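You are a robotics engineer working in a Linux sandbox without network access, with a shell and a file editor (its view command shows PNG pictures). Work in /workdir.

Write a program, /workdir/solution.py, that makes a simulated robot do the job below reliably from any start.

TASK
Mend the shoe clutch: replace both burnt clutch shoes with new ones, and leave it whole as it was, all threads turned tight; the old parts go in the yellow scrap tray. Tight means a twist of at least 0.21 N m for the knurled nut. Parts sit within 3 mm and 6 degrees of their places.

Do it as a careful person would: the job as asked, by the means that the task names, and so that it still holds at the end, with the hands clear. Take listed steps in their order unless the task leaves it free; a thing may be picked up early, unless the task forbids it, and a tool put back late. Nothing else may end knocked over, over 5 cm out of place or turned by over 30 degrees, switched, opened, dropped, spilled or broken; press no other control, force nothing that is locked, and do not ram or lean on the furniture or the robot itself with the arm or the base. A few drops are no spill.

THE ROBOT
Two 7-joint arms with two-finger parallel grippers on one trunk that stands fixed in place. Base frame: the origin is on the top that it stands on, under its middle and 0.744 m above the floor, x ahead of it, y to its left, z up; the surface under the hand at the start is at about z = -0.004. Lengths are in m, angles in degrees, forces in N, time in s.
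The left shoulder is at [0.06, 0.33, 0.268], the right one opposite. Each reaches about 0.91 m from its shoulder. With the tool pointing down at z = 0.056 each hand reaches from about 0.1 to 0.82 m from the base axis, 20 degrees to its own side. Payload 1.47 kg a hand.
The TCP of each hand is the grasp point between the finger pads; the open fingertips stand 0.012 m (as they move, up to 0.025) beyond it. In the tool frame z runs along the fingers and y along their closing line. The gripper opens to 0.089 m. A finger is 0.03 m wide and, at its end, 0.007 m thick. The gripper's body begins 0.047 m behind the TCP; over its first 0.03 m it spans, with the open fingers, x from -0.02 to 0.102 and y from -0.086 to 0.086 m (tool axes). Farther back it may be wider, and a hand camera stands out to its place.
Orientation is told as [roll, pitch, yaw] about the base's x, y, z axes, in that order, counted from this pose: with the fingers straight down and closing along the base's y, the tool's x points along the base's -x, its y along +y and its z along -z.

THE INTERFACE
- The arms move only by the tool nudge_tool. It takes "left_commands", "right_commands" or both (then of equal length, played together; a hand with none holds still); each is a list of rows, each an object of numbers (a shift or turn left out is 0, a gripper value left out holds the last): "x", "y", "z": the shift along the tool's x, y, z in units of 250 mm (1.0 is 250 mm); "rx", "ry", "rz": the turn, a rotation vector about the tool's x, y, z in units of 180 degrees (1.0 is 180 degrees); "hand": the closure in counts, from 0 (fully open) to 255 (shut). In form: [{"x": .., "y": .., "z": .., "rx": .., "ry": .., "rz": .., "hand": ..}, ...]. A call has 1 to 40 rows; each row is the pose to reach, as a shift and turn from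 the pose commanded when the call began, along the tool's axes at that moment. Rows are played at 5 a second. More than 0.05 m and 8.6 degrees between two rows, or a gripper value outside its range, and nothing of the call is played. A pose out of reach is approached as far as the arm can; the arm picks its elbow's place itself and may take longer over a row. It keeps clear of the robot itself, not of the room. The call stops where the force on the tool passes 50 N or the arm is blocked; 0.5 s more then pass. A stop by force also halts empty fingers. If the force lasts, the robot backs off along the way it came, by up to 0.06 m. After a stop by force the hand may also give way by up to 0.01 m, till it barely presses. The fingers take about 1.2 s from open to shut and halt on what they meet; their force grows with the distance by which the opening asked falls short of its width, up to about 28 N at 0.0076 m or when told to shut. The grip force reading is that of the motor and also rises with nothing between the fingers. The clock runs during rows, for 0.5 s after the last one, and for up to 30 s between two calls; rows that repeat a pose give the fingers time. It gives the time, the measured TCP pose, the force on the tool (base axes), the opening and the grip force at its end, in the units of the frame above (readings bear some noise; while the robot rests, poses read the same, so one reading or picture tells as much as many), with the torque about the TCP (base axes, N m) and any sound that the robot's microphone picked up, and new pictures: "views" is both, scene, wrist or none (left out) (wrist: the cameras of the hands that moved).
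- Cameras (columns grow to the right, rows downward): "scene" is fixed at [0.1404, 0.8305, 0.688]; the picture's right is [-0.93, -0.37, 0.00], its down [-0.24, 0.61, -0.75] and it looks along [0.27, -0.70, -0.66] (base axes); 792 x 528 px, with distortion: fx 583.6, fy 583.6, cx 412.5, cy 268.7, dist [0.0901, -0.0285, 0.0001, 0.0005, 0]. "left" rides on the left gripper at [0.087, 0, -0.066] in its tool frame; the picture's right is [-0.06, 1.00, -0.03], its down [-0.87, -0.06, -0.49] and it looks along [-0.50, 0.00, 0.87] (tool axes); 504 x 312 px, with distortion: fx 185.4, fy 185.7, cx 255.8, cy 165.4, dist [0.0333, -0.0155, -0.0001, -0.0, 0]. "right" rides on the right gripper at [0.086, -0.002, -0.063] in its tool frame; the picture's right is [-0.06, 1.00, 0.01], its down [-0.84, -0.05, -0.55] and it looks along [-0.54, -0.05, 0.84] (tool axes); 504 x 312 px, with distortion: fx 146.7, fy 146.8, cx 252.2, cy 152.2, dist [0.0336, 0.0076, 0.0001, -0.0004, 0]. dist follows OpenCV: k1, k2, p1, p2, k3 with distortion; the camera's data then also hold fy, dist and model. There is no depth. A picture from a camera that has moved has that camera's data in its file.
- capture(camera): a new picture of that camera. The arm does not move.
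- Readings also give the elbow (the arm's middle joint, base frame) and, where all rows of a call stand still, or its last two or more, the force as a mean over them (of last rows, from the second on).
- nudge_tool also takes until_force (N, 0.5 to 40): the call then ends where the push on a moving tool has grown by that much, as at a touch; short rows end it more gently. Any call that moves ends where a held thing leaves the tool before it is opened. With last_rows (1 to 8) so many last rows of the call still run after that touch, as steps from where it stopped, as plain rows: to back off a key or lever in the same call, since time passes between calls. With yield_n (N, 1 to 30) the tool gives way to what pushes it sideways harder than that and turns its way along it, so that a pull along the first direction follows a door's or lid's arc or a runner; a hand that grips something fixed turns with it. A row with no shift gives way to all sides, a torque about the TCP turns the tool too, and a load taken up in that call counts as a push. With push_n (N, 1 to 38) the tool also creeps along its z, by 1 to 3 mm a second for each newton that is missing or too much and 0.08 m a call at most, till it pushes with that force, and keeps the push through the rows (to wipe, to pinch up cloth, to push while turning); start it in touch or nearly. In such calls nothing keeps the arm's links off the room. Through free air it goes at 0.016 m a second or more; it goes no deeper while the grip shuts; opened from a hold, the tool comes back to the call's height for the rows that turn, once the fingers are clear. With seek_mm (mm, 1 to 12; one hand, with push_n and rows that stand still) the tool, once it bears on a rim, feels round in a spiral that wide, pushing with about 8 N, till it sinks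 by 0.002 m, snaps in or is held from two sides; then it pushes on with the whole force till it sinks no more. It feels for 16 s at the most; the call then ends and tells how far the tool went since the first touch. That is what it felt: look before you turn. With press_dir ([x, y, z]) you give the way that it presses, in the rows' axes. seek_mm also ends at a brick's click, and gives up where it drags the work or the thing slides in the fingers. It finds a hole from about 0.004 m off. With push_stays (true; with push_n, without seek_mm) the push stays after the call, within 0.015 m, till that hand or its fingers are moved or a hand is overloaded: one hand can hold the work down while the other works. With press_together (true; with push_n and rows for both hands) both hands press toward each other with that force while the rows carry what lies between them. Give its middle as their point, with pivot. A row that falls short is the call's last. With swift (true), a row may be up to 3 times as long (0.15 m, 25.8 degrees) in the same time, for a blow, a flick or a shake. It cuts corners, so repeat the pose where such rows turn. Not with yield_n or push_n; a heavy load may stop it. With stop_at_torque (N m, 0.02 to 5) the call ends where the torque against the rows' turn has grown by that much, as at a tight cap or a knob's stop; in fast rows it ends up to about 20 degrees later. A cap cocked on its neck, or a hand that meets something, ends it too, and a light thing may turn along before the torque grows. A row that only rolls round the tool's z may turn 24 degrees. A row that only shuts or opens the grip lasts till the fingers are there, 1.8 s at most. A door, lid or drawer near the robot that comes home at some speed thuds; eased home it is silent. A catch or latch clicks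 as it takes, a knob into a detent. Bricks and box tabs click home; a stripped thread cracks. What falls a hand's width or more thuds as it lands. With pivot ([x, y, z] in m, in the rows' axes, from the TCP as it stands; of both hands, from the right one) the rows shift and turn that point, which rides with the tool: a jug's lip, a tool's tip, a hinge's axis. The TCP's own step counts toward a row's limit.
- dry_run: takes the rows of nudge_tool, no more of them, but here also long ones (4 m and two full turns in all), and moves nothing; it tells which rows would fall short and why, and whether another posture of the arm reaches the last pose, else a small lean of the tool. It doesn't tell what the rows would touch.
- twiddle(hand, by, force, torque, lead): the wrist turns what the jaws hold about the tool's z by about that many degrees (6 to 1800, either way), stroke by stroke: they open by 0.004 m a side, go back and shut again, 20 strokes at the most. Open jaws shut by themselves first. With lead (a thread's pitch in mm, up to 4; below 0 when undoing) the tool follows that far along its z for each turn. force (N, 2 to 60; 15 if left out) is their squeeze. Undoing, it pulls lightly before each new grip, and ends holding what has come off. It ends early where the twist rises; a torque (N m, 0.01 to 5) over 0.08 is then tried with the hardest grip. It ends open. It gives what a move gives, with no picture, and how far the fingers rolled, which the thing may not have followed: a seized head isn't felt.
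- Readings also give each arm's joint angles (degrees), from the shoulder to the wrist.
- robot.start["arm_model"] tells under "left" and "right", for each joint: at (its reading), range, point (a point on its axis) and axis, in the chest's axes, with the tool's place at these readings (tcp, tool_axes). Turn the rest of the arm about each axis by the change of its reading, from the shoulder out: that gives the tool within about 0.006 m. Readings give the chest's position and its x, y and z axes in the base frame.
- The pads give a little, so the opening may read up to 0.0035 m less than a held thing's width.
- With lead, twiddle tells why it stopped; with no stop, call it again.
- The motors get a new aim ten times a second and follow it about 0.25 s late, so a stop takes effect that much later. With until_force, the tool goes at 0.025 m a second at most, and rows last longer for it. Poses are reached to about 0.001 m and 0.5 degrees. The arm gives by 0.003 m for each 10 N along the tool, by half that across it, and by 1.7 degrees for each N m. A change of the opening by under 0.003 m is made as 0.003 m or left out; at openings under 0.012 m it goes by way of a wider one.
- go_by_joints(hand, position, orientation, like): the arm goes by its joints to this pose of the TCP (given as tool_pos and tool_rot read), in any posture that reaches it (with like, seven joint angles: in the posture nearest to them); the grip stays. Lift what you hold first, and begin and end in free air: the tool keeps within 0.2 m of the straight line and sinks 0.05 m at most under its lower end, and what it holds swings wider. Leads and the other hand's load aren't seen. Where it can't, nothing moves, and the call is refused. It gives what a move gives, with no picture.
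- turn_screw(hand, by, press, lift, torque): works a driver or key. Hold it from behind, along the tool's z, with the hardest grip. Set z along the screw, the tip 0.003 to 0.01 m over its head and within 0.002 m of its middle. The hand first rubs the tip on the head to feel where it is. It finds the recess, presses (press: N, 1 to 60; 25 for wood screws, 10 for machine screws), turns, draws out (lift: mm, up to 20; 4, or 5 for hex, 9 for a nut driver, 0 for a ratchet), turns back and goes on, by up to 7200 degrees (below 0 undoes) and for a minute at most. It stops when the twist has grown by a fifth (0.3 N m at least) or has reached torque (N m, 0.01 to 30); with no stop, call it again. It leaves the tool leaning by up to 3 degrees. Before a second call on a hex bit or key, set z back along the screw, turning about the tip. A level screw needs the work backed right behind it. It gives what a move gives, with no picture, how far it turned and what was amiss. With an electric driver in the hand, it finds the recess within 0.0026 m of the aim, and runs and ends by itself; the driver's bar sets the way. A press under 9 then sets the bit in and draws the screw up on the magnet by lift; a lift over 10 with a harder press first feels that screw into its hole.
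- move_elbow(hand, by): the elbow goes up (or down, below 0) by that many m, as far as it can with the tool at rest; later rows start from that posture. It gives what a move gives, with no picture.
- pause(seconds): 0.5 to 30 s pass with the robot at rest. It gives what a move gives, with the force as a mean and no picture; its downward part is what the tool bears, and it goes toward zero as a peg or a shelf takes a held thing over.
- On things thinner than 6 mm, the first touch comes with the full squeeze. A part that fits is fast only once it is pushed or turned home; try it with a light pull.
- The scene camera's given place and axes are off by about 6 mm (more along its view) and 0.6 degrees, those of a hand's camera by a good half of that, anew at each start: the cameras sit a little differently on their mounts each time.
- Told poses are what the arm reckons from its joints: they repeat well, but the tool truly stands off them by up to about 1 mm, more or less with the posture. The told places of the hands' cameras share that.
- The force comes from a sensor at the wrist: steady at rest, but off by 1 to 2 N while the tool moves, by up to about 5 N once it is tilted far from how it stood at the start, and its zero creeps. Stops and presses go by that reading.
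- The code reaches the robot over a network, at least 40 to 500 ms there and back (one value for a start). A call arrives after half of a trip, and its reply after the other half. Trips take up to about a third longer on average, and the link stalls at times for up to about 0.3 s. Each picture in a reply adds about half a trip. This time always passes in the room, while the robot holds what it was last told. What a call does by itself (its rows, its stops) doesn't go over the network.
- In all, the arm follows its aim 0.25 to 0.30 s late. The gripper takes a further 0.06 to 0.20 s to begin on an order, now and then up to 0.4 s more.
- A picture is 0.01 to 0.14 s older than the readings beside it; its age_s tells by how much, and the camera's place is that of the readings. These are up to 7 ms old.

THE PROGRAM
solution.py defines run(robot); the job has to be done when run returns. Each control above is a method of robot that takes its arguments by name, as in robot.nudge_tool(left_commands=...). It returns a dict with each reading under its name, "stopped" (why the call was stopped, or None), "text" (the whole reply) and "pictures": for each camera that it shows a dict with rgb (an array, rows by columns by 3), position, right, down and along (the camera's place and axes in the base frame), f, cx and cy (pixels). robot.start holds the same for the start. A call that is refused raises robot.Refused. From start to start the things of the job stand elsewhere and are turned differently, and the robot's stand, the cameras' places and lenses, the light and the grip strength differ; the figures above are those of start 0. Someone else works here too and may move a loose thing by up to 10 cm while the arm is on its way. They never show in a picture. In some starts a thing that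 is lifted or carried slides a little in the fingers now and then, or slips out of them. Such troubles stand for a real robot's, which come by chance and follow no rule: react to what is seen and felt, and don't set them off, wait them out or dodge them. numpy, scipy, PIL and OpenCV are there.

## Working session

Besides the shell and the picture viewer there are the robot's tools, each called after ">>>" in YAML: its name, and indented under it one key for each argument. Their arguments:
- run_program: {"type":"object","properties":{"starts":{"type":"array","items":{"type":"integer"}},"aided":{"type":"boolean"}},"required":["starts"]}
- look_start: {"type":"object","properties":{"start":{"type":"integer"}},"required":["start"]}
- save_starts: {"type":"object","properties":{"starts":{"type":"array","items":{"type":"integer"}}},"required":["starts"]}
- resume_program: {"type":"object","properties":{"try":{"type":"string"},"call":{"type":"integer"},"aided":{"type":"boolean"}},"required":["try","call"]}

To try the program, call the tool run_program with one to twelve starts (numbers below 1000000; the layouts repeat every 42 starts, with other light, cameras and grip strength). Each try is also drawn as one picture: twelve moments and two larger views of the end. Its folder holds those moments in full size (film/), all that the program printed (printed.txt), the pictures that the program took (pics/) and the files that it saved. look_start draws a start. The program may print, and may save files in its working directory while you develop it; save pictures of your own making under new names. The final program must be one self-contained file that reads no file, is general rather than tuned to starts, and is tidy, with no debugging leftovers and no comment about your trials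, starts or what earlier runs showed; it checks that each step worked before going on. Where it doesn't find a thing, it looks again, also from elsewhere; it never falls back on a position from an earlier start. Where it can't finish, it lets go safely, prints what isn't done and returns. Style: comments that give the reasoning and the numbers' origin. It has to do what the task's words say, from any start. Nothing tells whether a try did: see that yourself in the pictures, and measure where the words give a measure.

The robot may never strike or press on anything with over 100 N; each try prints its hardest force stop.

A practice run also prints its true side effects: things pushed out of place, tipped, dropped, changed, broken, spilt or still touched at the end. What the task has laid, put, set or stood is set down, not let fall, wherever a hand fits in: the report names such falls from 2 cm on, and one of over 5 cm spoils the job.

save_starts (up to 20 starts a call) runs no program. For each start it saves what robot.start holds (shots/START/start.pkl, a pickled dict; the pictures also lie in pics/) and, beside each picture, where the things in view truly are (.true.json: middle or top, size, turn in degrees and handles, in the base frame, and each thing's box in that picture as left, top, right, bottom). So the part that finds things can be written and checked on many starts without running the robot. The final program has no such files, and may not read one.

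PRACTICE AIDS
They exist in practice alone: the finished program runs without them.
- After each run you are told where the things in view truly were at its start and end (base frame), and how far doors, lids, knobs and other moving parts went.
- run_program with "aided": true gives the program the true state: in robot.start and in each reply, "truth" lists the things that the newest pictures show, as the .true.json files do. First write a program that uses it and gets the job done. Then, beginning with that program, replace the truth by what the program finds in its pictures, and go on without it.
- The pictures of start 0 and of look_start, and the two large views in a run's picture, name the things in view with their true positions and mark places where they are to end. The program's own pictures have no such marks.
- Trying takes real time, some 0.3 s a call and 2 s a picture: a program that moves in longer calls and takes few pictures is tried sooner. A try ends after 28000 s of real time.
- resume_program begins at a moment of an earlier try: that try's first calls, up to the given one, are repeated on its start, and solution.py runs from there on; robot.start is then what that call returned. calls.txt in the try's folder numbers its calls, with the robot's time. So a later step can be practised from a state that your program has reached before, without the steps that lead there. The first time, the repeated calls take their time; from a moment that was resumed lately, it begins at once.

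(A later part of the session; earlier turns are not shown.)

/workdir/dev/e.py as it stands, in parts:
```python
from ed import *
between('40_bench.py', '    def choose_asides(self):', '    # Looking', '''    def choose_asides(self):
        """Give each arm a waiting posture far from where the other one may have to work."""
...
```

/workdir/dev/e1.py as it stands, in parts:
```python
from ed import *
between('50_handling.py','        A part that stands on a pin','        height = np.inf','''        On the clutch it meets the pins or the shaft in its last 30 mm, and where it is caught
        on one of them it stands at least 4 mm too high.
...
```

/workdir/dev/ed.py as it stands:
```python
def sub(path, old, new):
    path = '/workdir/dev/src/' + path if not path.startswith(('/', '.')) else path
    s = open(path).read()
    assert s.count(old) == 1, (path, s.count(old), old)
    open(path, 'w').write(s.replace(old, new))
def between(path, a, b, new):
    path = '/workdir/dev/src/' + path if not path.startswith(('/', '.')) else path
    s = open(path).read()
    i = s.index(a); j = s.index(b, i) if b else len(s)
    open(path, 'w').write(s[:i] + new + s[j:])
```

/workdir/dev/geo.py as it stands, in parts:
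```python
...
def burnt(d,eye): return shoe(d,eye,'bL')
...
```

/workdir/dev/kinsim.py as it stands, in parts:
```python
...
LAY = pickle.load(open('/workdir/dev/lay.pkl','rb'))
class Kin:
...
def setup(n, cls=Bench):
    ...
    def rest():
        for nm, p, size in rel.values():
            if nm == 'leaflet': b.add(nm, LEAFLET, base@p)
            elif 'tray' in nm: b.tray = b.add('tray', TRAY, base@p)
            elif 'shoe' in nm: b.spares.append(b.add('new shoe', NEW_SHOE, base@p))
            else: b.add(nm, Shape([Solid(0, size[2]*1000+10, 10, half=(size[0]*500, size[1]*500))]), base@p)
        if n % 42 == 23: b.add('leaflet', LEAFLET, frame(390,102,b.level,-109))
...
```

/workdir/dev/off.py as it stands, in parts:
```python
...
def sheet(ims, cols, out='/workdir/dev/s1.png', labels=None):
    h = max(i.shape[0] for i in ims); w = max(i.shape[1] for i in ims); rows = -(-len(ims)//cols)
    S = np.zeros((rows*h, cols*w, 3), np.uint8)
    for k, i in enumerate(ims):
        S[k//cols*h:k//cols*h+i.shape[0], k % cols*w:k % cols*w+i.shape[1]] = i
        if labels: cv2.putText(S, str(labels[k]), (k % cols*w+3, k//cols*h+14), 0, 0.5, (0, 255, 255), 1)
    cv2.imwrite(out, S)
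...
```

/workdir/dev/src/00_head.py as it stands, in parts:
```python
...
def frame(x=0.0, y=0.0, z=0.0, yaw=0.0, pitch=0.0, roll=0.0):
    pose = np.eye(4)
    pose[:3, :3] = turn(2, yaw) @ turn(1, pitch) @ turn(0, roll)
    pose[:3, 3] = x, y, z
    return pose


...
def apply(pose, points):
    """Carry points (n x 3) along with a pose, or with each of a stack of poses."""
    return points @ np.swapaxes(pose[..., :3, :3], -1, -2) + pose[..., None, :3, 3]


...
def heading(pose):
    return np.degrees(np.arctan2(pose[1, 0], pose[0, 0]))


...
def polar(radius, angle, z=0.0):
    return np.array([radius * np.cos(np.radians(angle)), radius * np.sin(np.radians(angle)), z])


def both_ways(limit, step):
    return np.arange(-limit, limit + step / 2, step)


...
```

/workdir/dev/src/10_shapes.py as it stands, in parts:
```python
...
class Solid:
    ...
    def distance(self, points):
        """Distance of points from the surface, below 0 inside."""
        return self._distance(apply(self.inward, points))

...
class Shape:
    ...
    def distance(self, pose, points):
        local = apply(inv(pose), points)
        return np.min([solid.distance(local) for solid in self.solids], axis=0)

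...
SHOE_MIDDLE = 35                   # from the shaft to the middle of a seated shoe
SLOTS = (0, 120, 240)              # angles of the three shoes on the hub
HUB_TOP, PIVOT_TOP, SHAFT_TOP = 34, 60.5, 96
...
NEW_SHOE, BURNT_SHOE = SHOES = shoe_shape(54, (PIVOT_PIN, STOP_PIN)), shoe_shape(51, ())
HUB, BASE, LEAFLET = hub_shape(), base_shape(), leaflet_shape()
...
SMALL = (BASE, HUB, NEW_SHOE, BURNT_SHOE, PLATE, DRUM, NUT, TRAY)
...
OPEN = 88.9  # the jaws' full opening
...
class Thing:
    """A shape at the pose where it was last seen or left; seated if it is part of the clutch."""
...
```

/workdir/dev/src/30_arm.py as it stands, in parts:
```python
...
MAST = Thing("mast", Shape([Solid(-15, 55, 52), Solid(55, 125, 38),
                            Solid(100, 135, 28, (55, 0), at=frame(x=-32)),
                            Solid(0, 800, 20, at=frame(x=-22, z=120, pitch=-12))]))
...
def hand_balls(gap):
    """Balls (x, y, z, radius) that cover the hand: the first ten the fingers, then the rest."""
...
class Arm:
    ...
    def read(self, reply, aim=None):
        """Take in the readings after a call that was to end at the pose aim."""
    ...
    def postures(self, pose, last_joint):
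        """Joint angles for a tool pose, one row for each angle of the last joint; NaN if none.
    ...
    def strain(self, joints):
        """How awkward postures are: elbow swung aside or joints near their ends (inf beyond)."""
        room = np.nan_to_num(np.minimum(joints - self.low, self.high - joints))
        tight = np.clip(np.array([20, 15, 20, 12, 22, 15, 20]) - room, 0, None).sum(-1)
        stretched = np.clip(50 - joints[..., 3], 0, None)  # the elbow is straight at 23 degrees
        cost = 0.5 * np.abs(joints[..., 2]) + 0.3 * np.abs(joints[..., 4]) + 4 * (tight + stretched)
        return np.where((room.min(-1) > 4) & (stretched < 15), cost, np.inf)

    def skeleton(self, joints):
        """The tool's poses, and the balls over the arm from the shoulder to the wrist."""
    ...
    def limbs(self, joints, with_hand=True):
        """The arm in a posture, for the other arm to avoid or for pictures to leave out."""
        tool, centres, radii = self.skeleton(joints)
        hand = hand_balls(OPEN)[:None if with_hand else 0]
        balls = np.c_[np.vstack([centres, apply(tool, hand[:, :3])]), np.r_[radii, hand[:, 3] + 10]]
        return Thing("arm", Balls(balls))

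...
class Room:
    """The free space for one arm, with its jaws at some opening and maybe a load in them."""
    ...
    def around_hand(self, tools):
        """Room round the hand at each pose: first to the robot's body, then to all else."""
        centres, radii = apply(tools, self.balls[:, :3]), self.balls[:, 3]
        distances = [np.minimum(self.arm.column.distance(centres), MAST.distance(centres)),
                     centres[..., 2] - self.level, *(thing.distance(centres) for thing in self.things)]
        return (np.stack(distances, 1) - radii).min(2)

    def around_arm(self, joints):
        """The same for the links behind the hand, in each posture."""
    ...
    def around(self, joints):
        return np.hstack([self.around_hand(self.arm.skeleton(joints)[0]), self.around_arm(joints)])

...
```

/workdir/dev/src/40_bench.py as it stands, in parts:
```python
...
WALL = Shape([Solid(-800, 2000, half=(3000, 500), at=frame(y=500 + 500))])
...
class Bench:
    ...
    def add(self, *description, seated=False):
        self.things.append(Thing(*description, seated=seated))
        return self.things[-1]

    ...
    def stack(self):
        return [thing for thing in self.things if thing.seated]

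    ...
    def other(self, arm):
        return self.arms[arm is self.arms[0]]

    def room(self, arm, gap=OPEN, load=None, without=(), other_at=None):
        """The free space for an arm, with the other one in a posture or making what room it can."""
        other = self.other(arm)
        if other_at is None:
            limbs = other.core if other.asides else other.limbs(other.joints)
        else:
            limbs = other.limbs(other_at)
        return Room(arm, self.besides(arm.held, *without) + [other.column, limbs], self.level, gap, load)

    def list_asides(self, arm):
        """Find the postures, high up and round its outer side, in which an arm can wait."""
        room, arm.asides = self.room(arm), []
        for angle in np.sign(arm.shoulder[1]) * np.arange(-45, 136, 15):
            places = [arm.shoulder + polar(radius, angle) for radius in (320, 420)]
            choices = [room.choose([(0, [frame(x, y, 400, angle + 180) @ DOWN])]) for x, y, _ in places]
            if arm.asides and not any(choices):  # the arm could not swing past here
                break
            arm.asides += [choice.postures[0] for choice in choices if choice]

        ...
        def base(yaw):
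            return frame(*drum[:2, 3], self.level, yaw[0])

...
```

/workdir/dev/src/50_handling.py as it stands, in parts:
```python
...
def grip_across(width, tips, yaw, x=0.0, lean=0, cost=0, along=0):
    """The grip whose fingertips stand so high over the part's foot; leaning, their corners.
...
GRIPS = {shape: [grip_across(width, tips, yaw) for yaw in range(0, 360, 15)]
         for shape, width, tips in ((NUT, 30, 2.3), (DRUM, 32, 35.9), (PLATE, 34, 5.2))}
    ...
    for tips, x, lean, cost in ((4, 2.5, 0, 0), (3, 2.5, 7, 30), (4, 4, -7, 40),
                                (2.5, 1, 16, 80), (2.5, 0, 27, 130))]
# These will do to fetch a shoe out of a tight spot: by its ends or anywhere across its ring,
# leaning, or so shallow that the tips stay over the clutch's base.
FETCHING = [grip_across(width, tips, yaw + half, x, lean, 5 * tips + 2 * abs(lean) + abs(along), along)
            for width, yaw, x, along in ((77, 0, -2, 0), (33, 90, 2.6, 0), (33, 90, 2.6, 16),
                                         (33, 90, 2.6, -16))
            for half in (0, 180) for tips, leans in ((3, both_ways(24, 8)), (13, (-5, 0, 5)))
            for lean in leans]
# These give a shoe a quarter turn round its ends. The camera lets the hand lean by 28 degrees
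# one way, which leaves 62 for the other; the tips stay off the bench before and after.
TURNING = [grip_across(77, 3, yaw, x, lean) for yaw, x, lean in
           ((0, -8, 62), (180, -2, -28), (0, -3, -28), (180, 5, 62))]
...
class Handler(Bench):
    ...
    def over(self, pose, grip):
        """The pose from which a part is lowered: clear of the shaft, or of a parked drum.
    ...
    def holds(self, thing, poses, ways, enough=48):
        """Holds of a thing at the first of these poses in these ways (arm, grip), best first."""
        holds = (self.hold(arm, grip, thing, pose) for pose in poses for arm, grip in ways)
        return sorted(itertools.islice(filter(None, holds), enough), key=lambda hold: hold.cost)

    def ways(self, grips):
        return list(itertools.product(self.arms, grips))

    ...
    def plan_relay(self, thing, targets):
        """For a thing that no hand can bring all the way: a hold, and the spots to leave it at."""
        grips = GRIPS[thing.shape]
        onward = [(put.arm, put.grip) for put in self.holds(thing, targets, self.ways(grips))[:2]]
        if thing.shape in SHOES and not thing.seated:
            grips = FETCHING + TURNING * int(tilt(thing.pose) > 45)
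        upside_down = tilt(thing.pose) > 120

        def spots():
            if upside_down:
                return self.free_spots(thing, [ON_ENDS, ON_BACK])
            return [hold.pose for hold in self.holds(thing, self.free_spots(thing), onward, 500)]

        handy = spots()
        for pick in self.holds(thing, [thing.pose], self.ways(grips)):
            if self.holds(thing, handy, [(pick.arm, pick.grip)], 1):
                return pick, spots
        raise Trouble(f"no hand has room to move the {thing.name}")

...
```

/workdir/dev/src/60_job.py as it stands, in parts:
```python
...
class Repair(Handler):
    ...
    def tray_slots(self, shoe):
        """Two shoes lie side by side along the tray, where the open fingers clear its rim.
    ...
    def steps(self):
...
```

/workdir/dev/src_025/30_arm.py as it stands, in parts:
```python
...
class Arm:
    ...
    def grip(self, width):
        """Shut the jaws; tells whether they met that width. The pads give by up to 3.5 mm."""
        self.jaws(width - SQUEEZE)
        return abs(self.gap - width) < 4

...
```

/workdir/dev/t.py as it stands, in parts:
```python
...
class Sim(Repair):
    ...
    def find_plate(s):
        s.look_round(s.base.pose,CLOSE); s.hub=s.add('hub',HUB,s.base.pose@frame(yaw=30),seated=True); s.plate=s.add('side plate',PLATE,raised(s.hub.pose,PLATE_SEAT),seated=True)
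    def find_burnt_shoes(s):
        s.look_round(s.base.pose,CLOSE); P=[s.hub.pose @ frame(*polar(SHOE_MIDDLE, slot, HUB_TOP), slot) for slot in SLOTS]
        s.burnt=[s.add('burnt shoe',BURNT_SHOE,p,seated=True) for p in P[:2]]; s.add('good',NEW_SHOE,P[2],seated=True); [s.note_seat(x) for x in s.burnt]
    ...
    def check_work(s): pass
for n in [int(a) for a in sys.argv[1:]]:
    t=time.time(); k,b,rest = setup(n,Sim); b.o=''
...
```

```bash
cd /workdir/dev && python3 - <<'E'
s=open('t.py').read()
i=s.index('for n in [int')
s=s[:i]+'''def names(R): return ['own','level']+[t.name for t in R.things]+['A.own','A.level']+['A.'+t.name for t in R.things if t.shape not in SMALL]
def tight(R,q,lim=14): return {n:round(float(v)) for n,v in zip(names(R),R.around(np.atleast_2d(q)).min(0)) if v<lim}
def topview(b,out='s1.png',c=None,half=400):
    c=b.base.pose[:2,3] if c is None else c; k=400/half
    g=np.stack(np.meshgrid(np.linspace(half,-half,400)+c[0],np.linspace(half,-half,400)+c[1],indexing='ij'),-1); im=np.full((400,400,3),255,np.uint8)
    for z,col in ((250,(235,235,200)),(120,(200,200,200)),(2,(120,160,120)),(16,(60,60,200)),(40,(0,0,0))):
        P=np.concatenate([g,np.full((400,400,1),z+b.level)],-1).reshape(-1,3)
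        for t in b.things+[MAST]+[a.column for a in b.arms]: im[(t.distance(P)<1).reshape(400,400)]=col
    im=cv2.resize(im,None,fx=2,fy=2,interpolation=0)
    for a,col in zip(b.arms,((255,0,0),(0,140,255))):
        B=a.limbs(a.joints).shape
        for p,r in zip(B.centres,B.radii): cv2.circle(im,(int(400-(p[1]-c[1])*k),int(400-(p[0]-c[0])*k)),int(r*k),col,1)
    cv2.imwrite(out,im)
def job(n,cls=Sim):
    t=time.time(); k,b,rest = setup(n,cls); b.o=''
    b.add('wall', WALL, b.base.pose); [b.list_asides(a) for a in b.arms]; rest()
    try:
        for name,f in b.steps(): f()
    except Trouble as e: b.o+=' !!'+name+': '+str(e)
    print(n,b.o,'| %d calls %.0f deg %.0fs'%(k.calls,k.deg,time.time()-t),flush=True); return b
if __name__=='__main__':
    for n in [int(a) for a in sys.argv[1:]]: job(n)
'''
open('t.py','w').write(s)
E
cat > x1.py <<'E'
from t import *
class D(Sim):
    def travel(s,arm,postures,turns=2):
        t=time.time(); r=super().travel(arm,postures,turns)
        if turns==2 and (not r or time.time()-t>3):
            o=s.other(arm); R=s.room(arm,arm.gap,arm.held and (arm.held.shape,arm.in_hand),other_at=o.joints)
            print(r,'%.0fs'%(time.time()-t),s.o[-12:],arm.side,arm.joints.round(),postures[0].round(),arm.tool[:3,3].round(),arm.skeleton(postures[0])[0][:3,3].round(),'\n   ',tight(R,arm.joints),tight(R,postures[0]),tight(R,np.linspace(arm.joints,postures[0],30)))
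        return r
for n in sys.argv[1:]: b=job(int(n),D)
topview(b)
E
python3 x1.py 16 22 | cut -c1-250 | head -30
```

```text
False 0s  right [ 30. -10.  -0.  99.   0.  91.   0.] [ 66.   5.  -0. 131.   7.  29. -20.] [ 424. -120.  400.] [259. 135. 141.] 
    {} {'arm': -62} {'arm': -65}
False 0s N-175 >p dR4 right [ 30. -10.  -0.  99.   0.  91.   0.] [ 68.  19.   0. 103.  -0.  58.  14.] [ 424. -120.  400.] [268. 184. 164.] 
    {} {'arm': -60, 'A.arm': -59} {'arm': -66, 'A.arm': -59}
False 0s 75 >p dR4dR5 right [ 30. -10.  -0.  99.   0.  91.   0.] [ 68.  19.   0. 103.  -0.  58. -46.] [ 424. -120.  400.] [268. 184. 164.] 
    {} {'arm': -60, 'A.arm': -59} {'arm': -66, 'A.arm': -59}
False 0s dR4dR5dL8>p  right [ 30. -10.  -0.  99.   0.  91.   0.] [ 66.   5.  -0. 131.   7.  29. -20.] [ 424. -120.  400.] [259. 135. 141.] 
    {} {'arm': 9, 'A.arm': -13} {'arm': 9, 'A.arm': -13}
False 0s R5dL8>p sR49 right [ 30. -10.  -0.  99.   0.  91.   0.] [ 68.  22.   0. 105.  -0.  54.  14.] [ 424. -120.  400.] [268. 184. 133.] 
    {} {'arm': -66, 'A.arm': -81} {'arm': -73, 'A.arm': -92}
False 0s 8>p sR49sR52 right [ 30. -10.  -0.  99.   0.  91.   0.] [ 68.  22.   0. 105.  -0.  54.  74.] [ 424. -120.  400.] [268. 184. 133.] 
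    {} {'arm': -67, 'A.arm': -81} {'arm': -73, 'A.arm': -92}
False 0s  nL56>C nR49 right [ 45. -20.  -2. 166.  -1.  34. -12.] [65. 29.  2. 95. -1. 56. 14.] [ 263. -139.   74.] [290. 214. 124.] 
    {} {'arm': -50, 'A.arm': -80} {'arm': -88, 'A.arm': -80}
False 0s  nL56>C nR49 right [ 45. -20.  -2. 166.  -1.  34. -12.] [ 75.  48.  -1.  72.   1.  60. -26.] [ 263. -139.   74.] [240. 310.  74.] 
    {} {'arm': -14, 'A.arm': -67} {'hub': 4, 'arm': -82, 'A.arm': -95}
16 nL44N-175 >p dR4dR5dL8>p sR49sR52sL54>p bL145>T bL112>T nL56>C nR49>p nL46>C sL45>C dL7>C nL54>C nL52N175  | 36 calls 2218 deg 7s
False 0s  right [ 15. -10.  -0.  99.   0.  91.   0.] [ 65.  12.  -1. 122.  -2.  31.   6.] [ 466. -221.  400.] [300. 166. 141.] 
    {} {'arm': -63} {'arm': -63}
False 0s p dL3>p sR45 right [  63.   30.    0.   92.   -0.   58. -148.] [  78.   28.   -1.  104.    0.   48. -148.] [325. 209. 133.] [184. 221.  83.] 
    {} {'arm': 1, 'A.arm': -55} {'hub': 5, 'arm': 1, 'A.arm': -55}
False 8s p dL3>p sR45 right [ 15. -10.  -0.  99.   0.  91.   0.] [  79.   15.    3.  124.   -1.   41. -102.] [ 466. -221.  400.] [127. 152.  83.] 
    {} {} {'arm': -59, 'A.arm': -72}
False 9s p dL3>p sR45 right [ 15. -10.  -0.  99.   0.  91.   0.] [ 76.  53.  -1.  62.   1.  65. -50.] [ 466. -221.  400.] [231. 333.  83.] 
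    {} {'A.arm': 9} {'arm': 10, 'A.arm': -64}
False 0s p dL3>p sR45 right [ 15. -10.  -0.  99.   0.  91.   0.] [ 92.  17.  -1. 121.   0.  42. -74.] [ 466. -221.  400.] [ 49. 170.  83.] 
    {} {'arm': 9} {'column': 10, 'arm': -70, 'A.arm': -65}
False 10s p dL3>p sR45 right [ 15. -10.  -0.  99.   0.  91.   0.] [ 78.  39.  -1.  86.   0.  55. -28.] [ 466. -221.  400.] [198. 279.  83.] 
    {} {'A.arm': 14} {'arm': -38, 'A.arm': -65}
False 10s p dL3>p sR45 right [ 15. -10.  -0.  99.   0.  91.   0.] [ 88.  22.  -3. 113.   1.  45. 120.] [ 466. -221.  400.] [ 97. 200.  83.] 
```

```bash
cd /workdir/dev && cat > x2.py <<'E'
from t import *
ims=[]
for n in (16,22):
    k,b,rest=setup(n,Sim); b.add('wall', WALL, b.base.pose); rest(); [b.list_asides(a) for a in b.arms]
    print(n,b.base.pose[:3,3],heading(b.base.pose),[[int(q[0]) for q in a.asides] for a in b.arms])
    topview(b,'s2.png',np.array([200,200]),600); ims.append(cv2.resize(cv2.imread('s2.png'),None,fx=.7,fy=.7))
sheet(ims,2)
E
python3 x2.py
```

```text
16 [268.  184.   -8.7] -96.00000000000001 [[45], [44, 44, 30, 30, 14, 14, 0, 0, -15, -15, -30, -30, -45, -45, -60, -60, -75, -74, -90, -90, -104, -104, -120, -120, -135, -135]]
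22 [325.  209.   -8.7] -103.0 [[45], [44, 44, 30, 30, 14, 14, 0, 0, -15, -15, -30, -29, -45, -45, -60, -60, -75, -74, -90, -90, -104, -104, -120, -120, -135, -135]]
```

View /workdir/dev/s1.png

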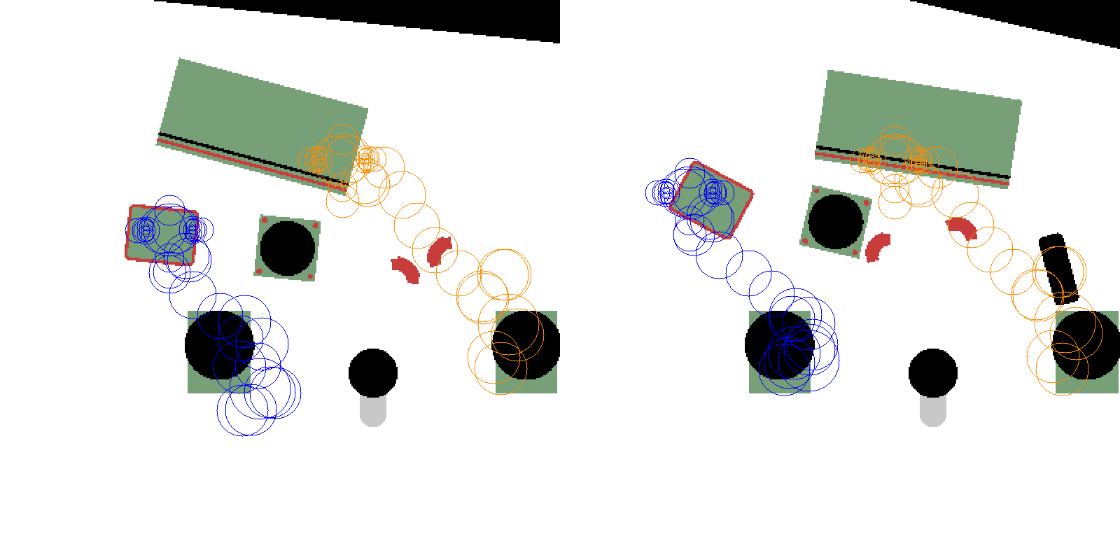

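```bash
cd /workdir/dev && python3 - <<'E'
from ed import *
sub('40_bench.py','''        room, arm.asides = self.room(arm), []
''','''        other = self.other(arm)
        room = Room(arm, [*self.things, other.column, other.core], self.level, OPEN)
''')
E
(python3 x1.py 16 22 30 | cut -c1-250 > t1.txt &) ; cat > x2.py <<'E'
from t import *
ims=[]
for n in (33,8):
    b=job(n); topview(b,'s2.png',b.base.pose[:2,3],300); ims.append(cv2.resize(cv2.imread('s2.png'),None,fx=.7,fy=.7))
    print(b.base.pose[:3,3],b.tray.pose[:3,3])
    if n==33:
        sh=b.burnt[1]; print(len(b.tray_slots(sh)), [(h.arm.side,h.grip.cost,round(h.cost)) for h in b.holds(sh,[sh.pose],b.ways(GRIPS[sh.shape]))])
        print([(h.arm.side,h.grip.cost,round(h.cost)) for h in b.holds(sh,b.tray_slots(sh),b.ways(GRIPS[sh.shape]))])
sheet(ims,2,'s3.png')
E
python3 x2.py; sleep 100; cat t1.txt
```

```text
33 nR48N-175 >p dR21>p sR71>p bL250>T  !!lay the burnt shoes in the tray: no hand has room to move the burnt shoe | 38 calls 3152 deg 133s
[195.  275.   -8.7] [118. 580.  -9.]
6 []
[('left', 0, 138), ('left', 0, 147), ('left', 0, 151), ('left', 30, 157), ('left', 0, 161), ('left', 0, 170), ('left', 30, 174), ('left', 40, 177), ('left', 0, 187), ('left', 40, 193), ('left', 40, 194), ('left', 30, 195), ('left', 40, 204), ('left', 30, 204), ('left', 0, 205), ('left', 30, 205), ('left', 80, 209), ('left', 0, 211), ('left', 0, 214), ('left', 30, 217), ('left', 40, 220), ('left', 0, 220), ('left', 30, 223), ('left', 80, 227), ('left', 30, 230), ('left', 40, 234), ('left', 40, 235), ('left', 40, 248), ('left', 80, 252), ('left', 30, 255), ('left', 40, 258), ('left', 30, 259), ('left', 80, 262), ('left', 40, 263), ('left', 80, 267), ('left', 80, 267), ('left', 80, 269), ('left', 130, 279), ('left', 80, 287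), ('left', 130, 307), ('left', 130, 308), ('left', 130, 316), ('left', 80, 319), ('left', 130, 325), ('left', 130, 330), ('left', 130, 331), ('left', 130, 341), ('left', 130, 393)]
8 nR64N-175 >p dR4>p sR49>p bL164>T bL102>T nR213>C  !!fit the new shoes: no hand has room to move the new shoe | 43 calls 3095 deg 11s
[258.  199.   -3.7] [441. 405.  -4.]
True 3s 75 >p dR3>p  right [  55.   31.    4.   89.   12.   69. -126.] [  55.   31.    4.   89.   12.   69. -126.] [318. 184. 141.] [318. 184. 141.] 
    {} {} {}
True 6s C sR46>C dR4 right [ 68.  19.   0. 103.  -0.  58.  14.] [ 68.  19.   0. 103.  -0.  58.  14.] [268. 184. 164.] [268. 184. 164.] 
    {} {} {}
16 nR48N-175 >p dR3>p sR47>p bL150>T bL112>T nL56>C nR49>C sR46>C dR4>C nR60>C nR57N175  | 55 calls 3497 deg 14s
True 4s 75 >p dR3>p  right [ 75.  30.  -1.  92. -17.  61. 102.] [ 75.  30.  -1.  92. -17.  61. 102.] [278. 226. 141.] [278. 226. 141.] 
    {} {} {}
True 3s 75 >p dR3>p  right [  53.   35.    2.   84.   14.   67. -112.] [  53.   35.    2.   84.   14.   67. -112.] [372. 192. 141.] [372. 192. 141.] 
    {} {} {}
True 4s  nL47>C sR48 right [76. 53. -1. 62.  1. 65. 10.] [76. 53. -1. 62.  1. 65. 10.] [231. 333.  83.] [231. 333.  83.] 
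    {} {} {}
True 33s C sR48>C dR6 right [63. 28.  1. 89. -0. 62.  2.] [63. 28.  1. 89. -0. 62.  2.] [325. 209. 164.] [325. 209. 164.] 
    {} {} {}
22 nR64N-175 >p dR3>p sR47>p bL150>T bL104>T nL122>p nR44>C nL47>C sR48>C dR6>C nR55>C nR47N175  | 72 calls 4307 deg 57s
True 11s R160>C nL139 left [139. -19. -13. 163. -21.  36. -82.] [139. -19. -13. 163. -21.  36. -82.] [-100.   80.   83.] [-100.   80.   83.] 
    {} {} {}
False 32s R160>C nL139 left [139. -19. -13. 163. -21.  36. -82.] [ 76.  17.   0. 120.  -3.  51. -16.] [-100.   80.   83.] [ 183. -121.   83.] 
    {} {} {'own': -63, 'A.own': -15}
False 30s R160>C nL139 left [139. -19. -13. 163. -21.  36. -82.] [ 71.  12.  -2. 126.  -4.  49. -22.] [-100.   80.   83.] [226. -80.  83.] 
    {} {} {'own': -67, 'A.own': 2}
False 33s R160>C nL139 left [139. -19. -13. 163. -21.  36. -82.] [ 84.  -4.  -5. 147.  -3.  45. -12.] [-100.   80.   83.] [129.  -7.  83.] 
    {} {} {'own': -50}
False 38s R160>C nL139 left [139. -19. -13. 163. -21.  36. -82.] [ 82.   7.  -3. 133.   5.  47.  22.] [-100.   80.   83.] [123. -78.  83.] 
    {} {} {'own': -68, 'A.own': 1}
True 9s R160>C nL139 left [  8. -20.  -3. 162.  -3.  46.  -6.] [  8. -20.  -3. 162.  -3.  46.  -6.] [320. 307.  83.] [320. 307.  83.] 
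    {} {} {}
30 nR47N-175 >p dR4>p sR49>p bL150>T bL101>T nR160>C nL139>p nR47>C sR45>C dR4>C nR53>C nR50N175  | 54 calls 3323 deg 173s
```

View /workdir/dev/s3.png

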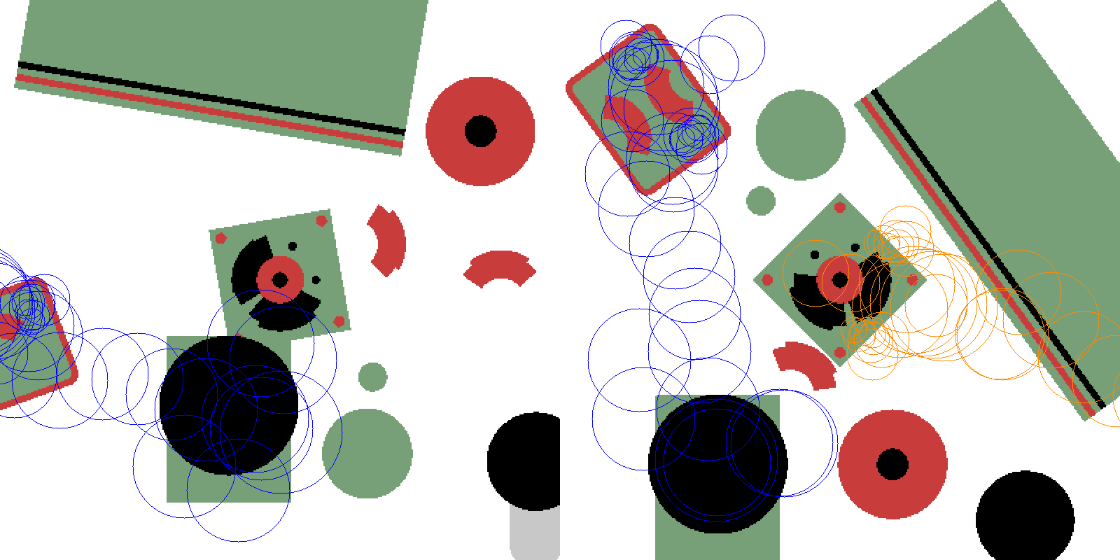

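```bash
cd /workdir/dev && cat >> t.py <<'E'
def why(b,thing,grips,pose=None,lim=1,top=12):
    out=[]; pose=thing.pose if pose is None else pose
    for arm in b.arms:
        for gi,g in enumerate(grips):
            R=b.room(arm,g.opening,None,[thing]); tools=np.array([b.over(pose,g)@g.tool,pose@g.tool]); h=R.around_hand(tools).min(0); N=names(R)
            J=np.stack([arm.postures(t,np.arange(-170,171,2.)) for t in tools],1); ok=np.isfinite(arm.strain(J).max(1))
            if ok.any():
                a=R.around_arm(J[ok].reshape(-1,7)).reshape(ok.sum(),2,-1).min(1); i=a.min(1).argmax(); h=np.r_[h,a[i]]; q=J[ok][i,1].round()
            out.append((h.min() if ok.any() else h.min()-100,arm.side[0],gi,{n:round(float(v)) for n,v in zip(N,h) if v<lim},q if ok.any() else 'no posture'))
    for o in sorted(out,key=lambda o:-o[0])[:top]: print(*o[1:])
def quick(n):
    k,b,rest = setup(n,Sim); b.o=''; b.add('wall', WALL, b.base.pose); [b.list_asides(a) for a in b.arms]; rest()
    b.things.remove(b.drum); b.things.remove(b.nut); b.look_round=lambda *a: []; b.find_plate(); b.things.remove(b.plate); b.find_burnt_shoes(); del b.look_round; return b
E
python3 - <<'E'
s=open('/workdir/dev/t.py').read(); m="if __name__=='__main__':\n    for n in [int(a) for a in sys.argv[1:]]: job(n)\n"
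open('/workdir/dev/t.py','w').write(s.replace(m,'')+m)
E
cat > x2.py <<'E'
from t import *
b=quick(33); why(b,b.burnt[1],GRIPS[NEW_SHOE]); print()
b=quick(8); print(b.spares[1].pose[:3,3]); why(b,b.spares[1],FETCHING)
E
python3 x2.py
```

```text
r 6 {'column': -4} [ 49.  73.  62.  57. -56.  84.  28.]
r 1 {'column': -4} [  49.   73.   62.   57.  -56.   84. -152.]
l 9 {'A.own': -6} [-53. -38.  41. 177.  48.  66.  14.]
l 4 {'A.own': -6} [ -53.  -38.   41.  177.   48.   66. -166.]
r 0 {'column': -7} [  41.   69.   64.   72.  -61.   74. -146.]
r 5 {'column': -7} [ 41.  69.  64.  72. -61.  74.  34.]
r 2 {'column': -9} [  37.   63.   60.   83.  -62.   62. -142.]
r 7 {'column': -9} [ 37.  63.  60.  83. -62.  62.  38.]
r 4 {} no posture
r 9 {} no posture
l 3 {'own': 0} no posture
l 8 {'own': 0} no posture

[167. 235.  -4.]
r 69 {'base': 1} [  36.   51.   52.   97.  -42.   59. -120.]
r 77 {'base': 1} [ 36.  51.  52.  97. -42.  59.  60.]
r 79 {'base': -1} [ 37.  43.  49. 107. -49.  48.  68.]
r 67 {'base': -1} [  37.   43.   49.  107.  -49.   48. -112.]
r 68 {'base': -1} [  36.   48.   51.  103.  -46.   53. -116.]
r 78 {'base': -1} [ 36.  48.  51. 103. -46.  53.  64.]
r 49 {'good': -2} [  41.   54.   51.   90.  -44.   64. -152.]
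r 57 {'good': -2} [ 41.  54.  51.  90. -44.  64.  28.]
r 50 {'good': 0, 'column': -2} [ 60.  68.  40.  53. -32.  93.  16.]
r 46 {'good': 0, 'column': -2} [  60.   68.   40.   53.  -32.   93. -164.]
r 45 {'base': 0, 'good': -3, 'column': 1} [  53.   59.   42.   72.  -34.   78. -160.]
r 51 {'base': 0, 'good': -3, 'column': 1} [ 53.  59.  42.  72. -34.  78.  20.]
```

```bash
cd /workdir/dev && cat > x2.py <<'E'
from t import *
b=quick(33); t=b.burnt[1]; arm=b.arms[1]; print(t.pose[:3,3],heading(t.pose))
for gi in (0,1,3,4,8,9):
    g=GRIPS[NEW_SHOE][gi]; tool=t.pose@g.tool
    J=arm.postures(tool,np.arange(-170,171,2.)); ok=np.isfinite(J).all(1); print(gi,tool[:3,2],tool[:3,0],ok.sum()); print(J[ok][::12].round())
    R=b.room(arm,g.opening,None,[t]); c=apply(tool,R.balls[:,:3]); d=b.arms[0].column.distance(c)-R.balls[:,3]; print(R.balls[d.argmin()],d.min())
E
python3 x2.py
```

```text
[206.97 307.89  25.3 ] 70.0
0 [ 0.  0. -1.] [-0.34 -0.94  0.  ] 21
[[  73.   49.    6.   76.   -6.   56. -170.]
 [  41.   69.   64.   72.  -61.   74. -146.]]
[  0.    67.   -48.82  18.  ] -7.274930603802744
1 [-0.04 -0.11 -0.99] [-0.34 -0.93  0.12] 17
[[  72.   57.    9.   61.   -7.   70. -170.]
 [ 108.   83.  -83.   56.   78.   95.  162.]]
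[  0.    67.   -48.82  18.  ] -3.973663173511355
3 [-0.09 -0.26 -0.96] [-0.33 -0.9   0.28] 0
[]
[  0.    67.   -48.82  18.  ] 0.20030619864233756
4 [-0.16 -0.43 -0.89] [-0.3  -0.84  0.45] 0
[]
[  0.    67.   -48.82  18.  ] 6.194812077125931
8 [-0.09 -0.26 -0.96] [ 0.33  0.9  -0.28] 0
[]
[  0.   -67.   -48.82  18.  ] 0.20030619864233756
9 [-0.16 -0.43 -0.89] [ 0.3   0.84 -0.45] 0
[]
[  0.   -67.   -48.82  18.  ] 6.194812077125931
```

```bash
cd /workdir/dev && cat > x2.py <<'E'
from t import *
hub=Thing('hub',HUB); P=[frame(*polar(SHOE_MIDDLE,s,HUB_TOP),s) for s in SLOTS]
sh=[Thing('s',NEW_SHOE,p) for p in P[1:]]
def show(g,*a):
    b=hand_balls(round(g.opening)); c=apply(P[0]@g.tool,b[:,:3]); c0=apply(g.tool,b[:,:3])
    print(a,[(round(float((t.distance(c)-b[:,3]).min()),1),int((t.distance(c)-b[:,3]).argmin())) for t in [hub]+sh], round((c0[:,2]-b[:,3])[10:].min()))
for lean in (24,32,40,48):
  for op in (45,39): show(grip_across(33,2.5,90,2.6,lean)._replace(opening=op),lean,op)
for x,lean in ((0,27),(-3,38),(-2,38),(5,-16),(6,-27)): show(grip_across(77,2.5,0,x,lean),x,lean)
b=quick(33); why(b,b.burnt[1],[grip_across(77,2.5,0,-3,38),grip_across(77,2.5,180,6,27),grip_across(77,2.5,180,5,16)]+[grip_across(33,2.5,y,2.6,40)._replace(opening=39) for y in (90,270)],lim=12)
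E
python3 x2.py
```

```text
(24, 45) [(-7.3, 8), (1.4, 6), (7.4, 6)] 31
(24, 39) [(-4.4, 8), (-0.1, 6), (6.0, 4)] 31
(32, 45) [(-6.3, 8), (-0.5, 6), (8.3, 4)] 30
(32, 39) [(-3.7, 8), (-1.7, 6), (6.5, 4)] 30
(40, 45) [(-4.5, 8), (-2.3, 6), (9.3, 2)] 29
(40, 39) [(-2.4, 8), (-3.4, 6), (7.5, 4)] 28
(48, 45) [(-2.3, 8), (-4.1, 6), (9.2, 2)] 26
(48, 39) [(-0.6, 8), (-5.0, 6), (8.7, 4)] 26
(0, 27) [(13.6, 5), (4.8, 4), (4.8, 5)] 33
(-3, 38) [(12.5, 0), (5.2, 4), (5.2, 5)] 31
(-2, 38) [(13.1, 0), (6.1, 4), (6.1, 5)] 31
(5, -16) [(6.7, 4), (1.9, 8), (1.9, 9)] 33
(6, -27) [(6.9, 4), (0.9, 8), (0.9, 9)] 19
l 0 {'own': 11, 'burnt shoe': 5, 'good': 5} [  28.  -41.  -74.  173.  -19.   56. -124.]
l 4 {'hub': -2, 'burnt shoe': -3, 'good': 7} [-56.  -8.  71. 156.   3.  67. 170.]
r 4 {'hub': -2, 'burnt shoe': -3, 'good': 7} [  71.   54.  -12.   72.   53.   72. -122.]
r 2 {'hub': 7, 'burnt shoe': 2, 'good': 2, 'column': -12} [ 36.  55.  53.  94. -64.  46.  44.]
r 1 {'hub': 7, 'burnt shoe': 1, 'good': 1, 'column': -13} [ 46.  43.  33. 103. -65.  22.  54.]
r 3 {'hub': -2, 'burnt shoe': 7, 'good': -3, 'column': -89, 'arm': -90, 'A.own': -56, 'A.column': -78, 'A.arm': -84} [118.  85. -76.  52.  37.  83.  94.]
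r 0 {'burnt shoe': 5, 'good': 5, 'column': 11} no posture
l 2 {'own': -12, 'hub': 7, 'burnt shoe': 2, 'good': 2} no posture
l 1 {'own': -13, 'hub': 7, 'burnt shoe': 1, 'good': 1} no posture
l 3 {'own': -89, 'hub': -2, 'burnt shoe': 7, 'good': -3} no posture
```

```bash
cd /workdir/dev && grep -h -B1 "reached True new shoe" ../runs/02[45]_*/notes.txt | grep -o "gap [0-9.]*" | sort | uniq -c | tr '\n' ' '; python3 - <<'E'
from ed import *
f='50_handling.py'
sub(f,'''(2.5, 1, 16, 80), (2.5, 0, 27, 130))]''','''(2.5, 1, 16, 80), (2.5, 0, 27, 130), (2.5, -2.5, 38, 200))]''')
between(f,'FETCHING = [','# These give a shoe a quarter','''FETCHING = {
    shape: [grip_across(width, tips, yaw + half, x, lean, 8 * tips + 2 * abs(lean) + abs(along), along)
            for width, yaw, x, along in [(77, 0, -2, 0), (77, 0, -11, 0)] + [
                (ring, 90, ring / 2 - 13.9, along) for along in both_ways(24, 12)]
            for half in (0, 180) for tips, leans in ((3, both_ways(36, 9)), (13, both_ways(8, 8)))
            for lean in leans]
    for shape, ring in ((NEW_SHOE, 33), (BURNT_SHOE, 30))}
''')
sub(f,'grips = FETCHING + TURNING','grips = grips + FETCHING[thing.shape] + TURNING')
E
cat > x2.py <<'E'
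from t import *
part=int(sys.argv[1])
for n in sorted(LAY)[part::2]:
    b=quick(n); o=[]
    for t in b.burnt+b.spares:
        h=b.holds(t,[t.pose],b.ways(GRIPS[t.shape]))
        if not h and not t.seated: h=b.holds(t,[t.pose],b.ways(FETCHING[t.shape]),999); o.append('F%d'%len(h))
        else: o.append(len(h))
    tr=len(b.holds(b.burnt[0],b.tray_slots(b.burnt[0]),b.ways(GRIPS[NEW_SHOE]))) if b.tray else -1
    if tr<20 or any(isinstance(x,str) or x<5 for x in o): print(n,n%42,o,tr,flush=True)
E
(python3 x2.py 0 > t1.txt &); python3 x2.py 1; sleep 5; cat t1.txt
```

```text
      1 gap 32.40       1 gap 32.90       2 gap 33.20      10 gap 77.10      18 gap 77.20       2 gap 77.30 13 13 [22, 24, 22, 'F52'] 48
17 17 [22, 10, 22, 'F70'] 48
23 23 [16, 16, 3, 8] 48
25 25 [24, 22, 'F68', 22] 48
33 33 [19, 2, 22, 19] 48
37 37 [22, 12, 22, 4] 48
39 39 [20, 24, 'F33', 13] 48
55 13 [24, 22, 22, 'F52'] 48
64 22 [22, 20, 'F157', 18] 48
66 24 [24, 22, 'F217', 14] 48
68 26 [6, 0, 4, 'F98'] 0
72 30 [20, 24, 19, 'F36'] 48
80 38 [12, 4, 11, 11] 0
92 8 [22, 24, 4, 'F2'] 48
97 13 [22, 22, 22, 'F52'] 48
107 23 [16, 16, 3, 8] 48
117 33 [19, 2, 22, 19] 48
121 37 [22, 12, 22, 4] 48
130 4 [19, 2, 14, 11] 48
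159 33 [19, 2, 22, 19] 48
201 33 [19, 2, 22, 19] 48
2 2 [24, 20, 19, 2] 48
4 4 [19, 2, 14, 11] 48
8 8 [22, 24, 4, 'F2'] 48
22 22 [24, 20, 'F159', 18] 48
24 24 [24, 24, 'F217', 14] 48
26 26 [24, 22, 9, 'F165'] 43
30 30 [20, 24, 19, 'F35'] 48
44 2 [24, 20, 19, 2] 48
46 4 [18, 2, 14, 11] 48
50 8 [22, 24, 4, 'F2'] 48
59 17 [22, 10, 22, 'F72'] 48
65 23 [16, 16, 3, 8] 48
67 25 [24, 22, 'F68', 22] 48
75 33 [19, 4, 20, 19] 48
79 37 [22, 12, 22, 4] 48
81 39 [18, 24, 'F34', 13] 48
88 4 [19, 2, 14, 11] 48
101 17 [22, 10, 22, 'F70'] 48
114 30 [18, 24, 19, 'F36'] 48
123 39 [18, 24, 'F34', 13] 48
149 23 [16, 16, 3, 8] 48
156 30 [20, 24, 19, 'F35'] 48
191 23 [16, 16, 3, 8] 48
```

```bash
cd /workdir/dev && cat > x2.py <<'E'
from t import *
ims=[]
for n in sorted(LAY):
    base,_=LAY[n]; d=norm(base[:2,3]-LAY[n%42][0][:2,3]); 
    if d>8: print(n,n%42,base[:2,3],round(heading(base)),'vs',LAY[n%42][0][:2,3],round(heading(LAY[n%42][0])))
for n in (68,80):
    b=quick(n); print(n,[(t.name,t.pose[:2,3].round(),[int(norm(t.pose[:2,3]-a.shoulder[:2])) for a in b.arms]) for t in [b.base,b.tray]+b.spares])
    topview(b,'s2.png',np.array([300,300]),800); ims.append(cv2.resize(cv2.imread('s2.png'),None,fx=.6,fy=.6))
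sheet(ims,2)
E
python3 x2.py
```

```text
42 0 [234. 151.] -90 vs [285. 101.] -90
48 6 [260. 119.] -86 vs [253. 219.] -86
56 14 [220. 252.] -92 vs [268. 199.] -92
68 26 [  -35. -1084.] 99 vs [233. 154.] -81
80 38 [269. 971.] -95 vs [242. 120.] -95
68 [('base', array([  -35., -1084.]), [1416, 759]), ('tray', array([    2., -1359.]), [1689, 1030]), ('new shoe', array([-138., -986.]), [1330, 684]), ('new shoe', array([   62., -1009.]), [1338, 678])]
80 [('base', array([269., 971.]), [674, 1317]), ('tray', array([ 269., 1266.]), [959, 1609]), ('new shoe', array([324., 804.]), [542, 1164]), ('new shoe', array([229., 753.]), [455, 1096])]
```

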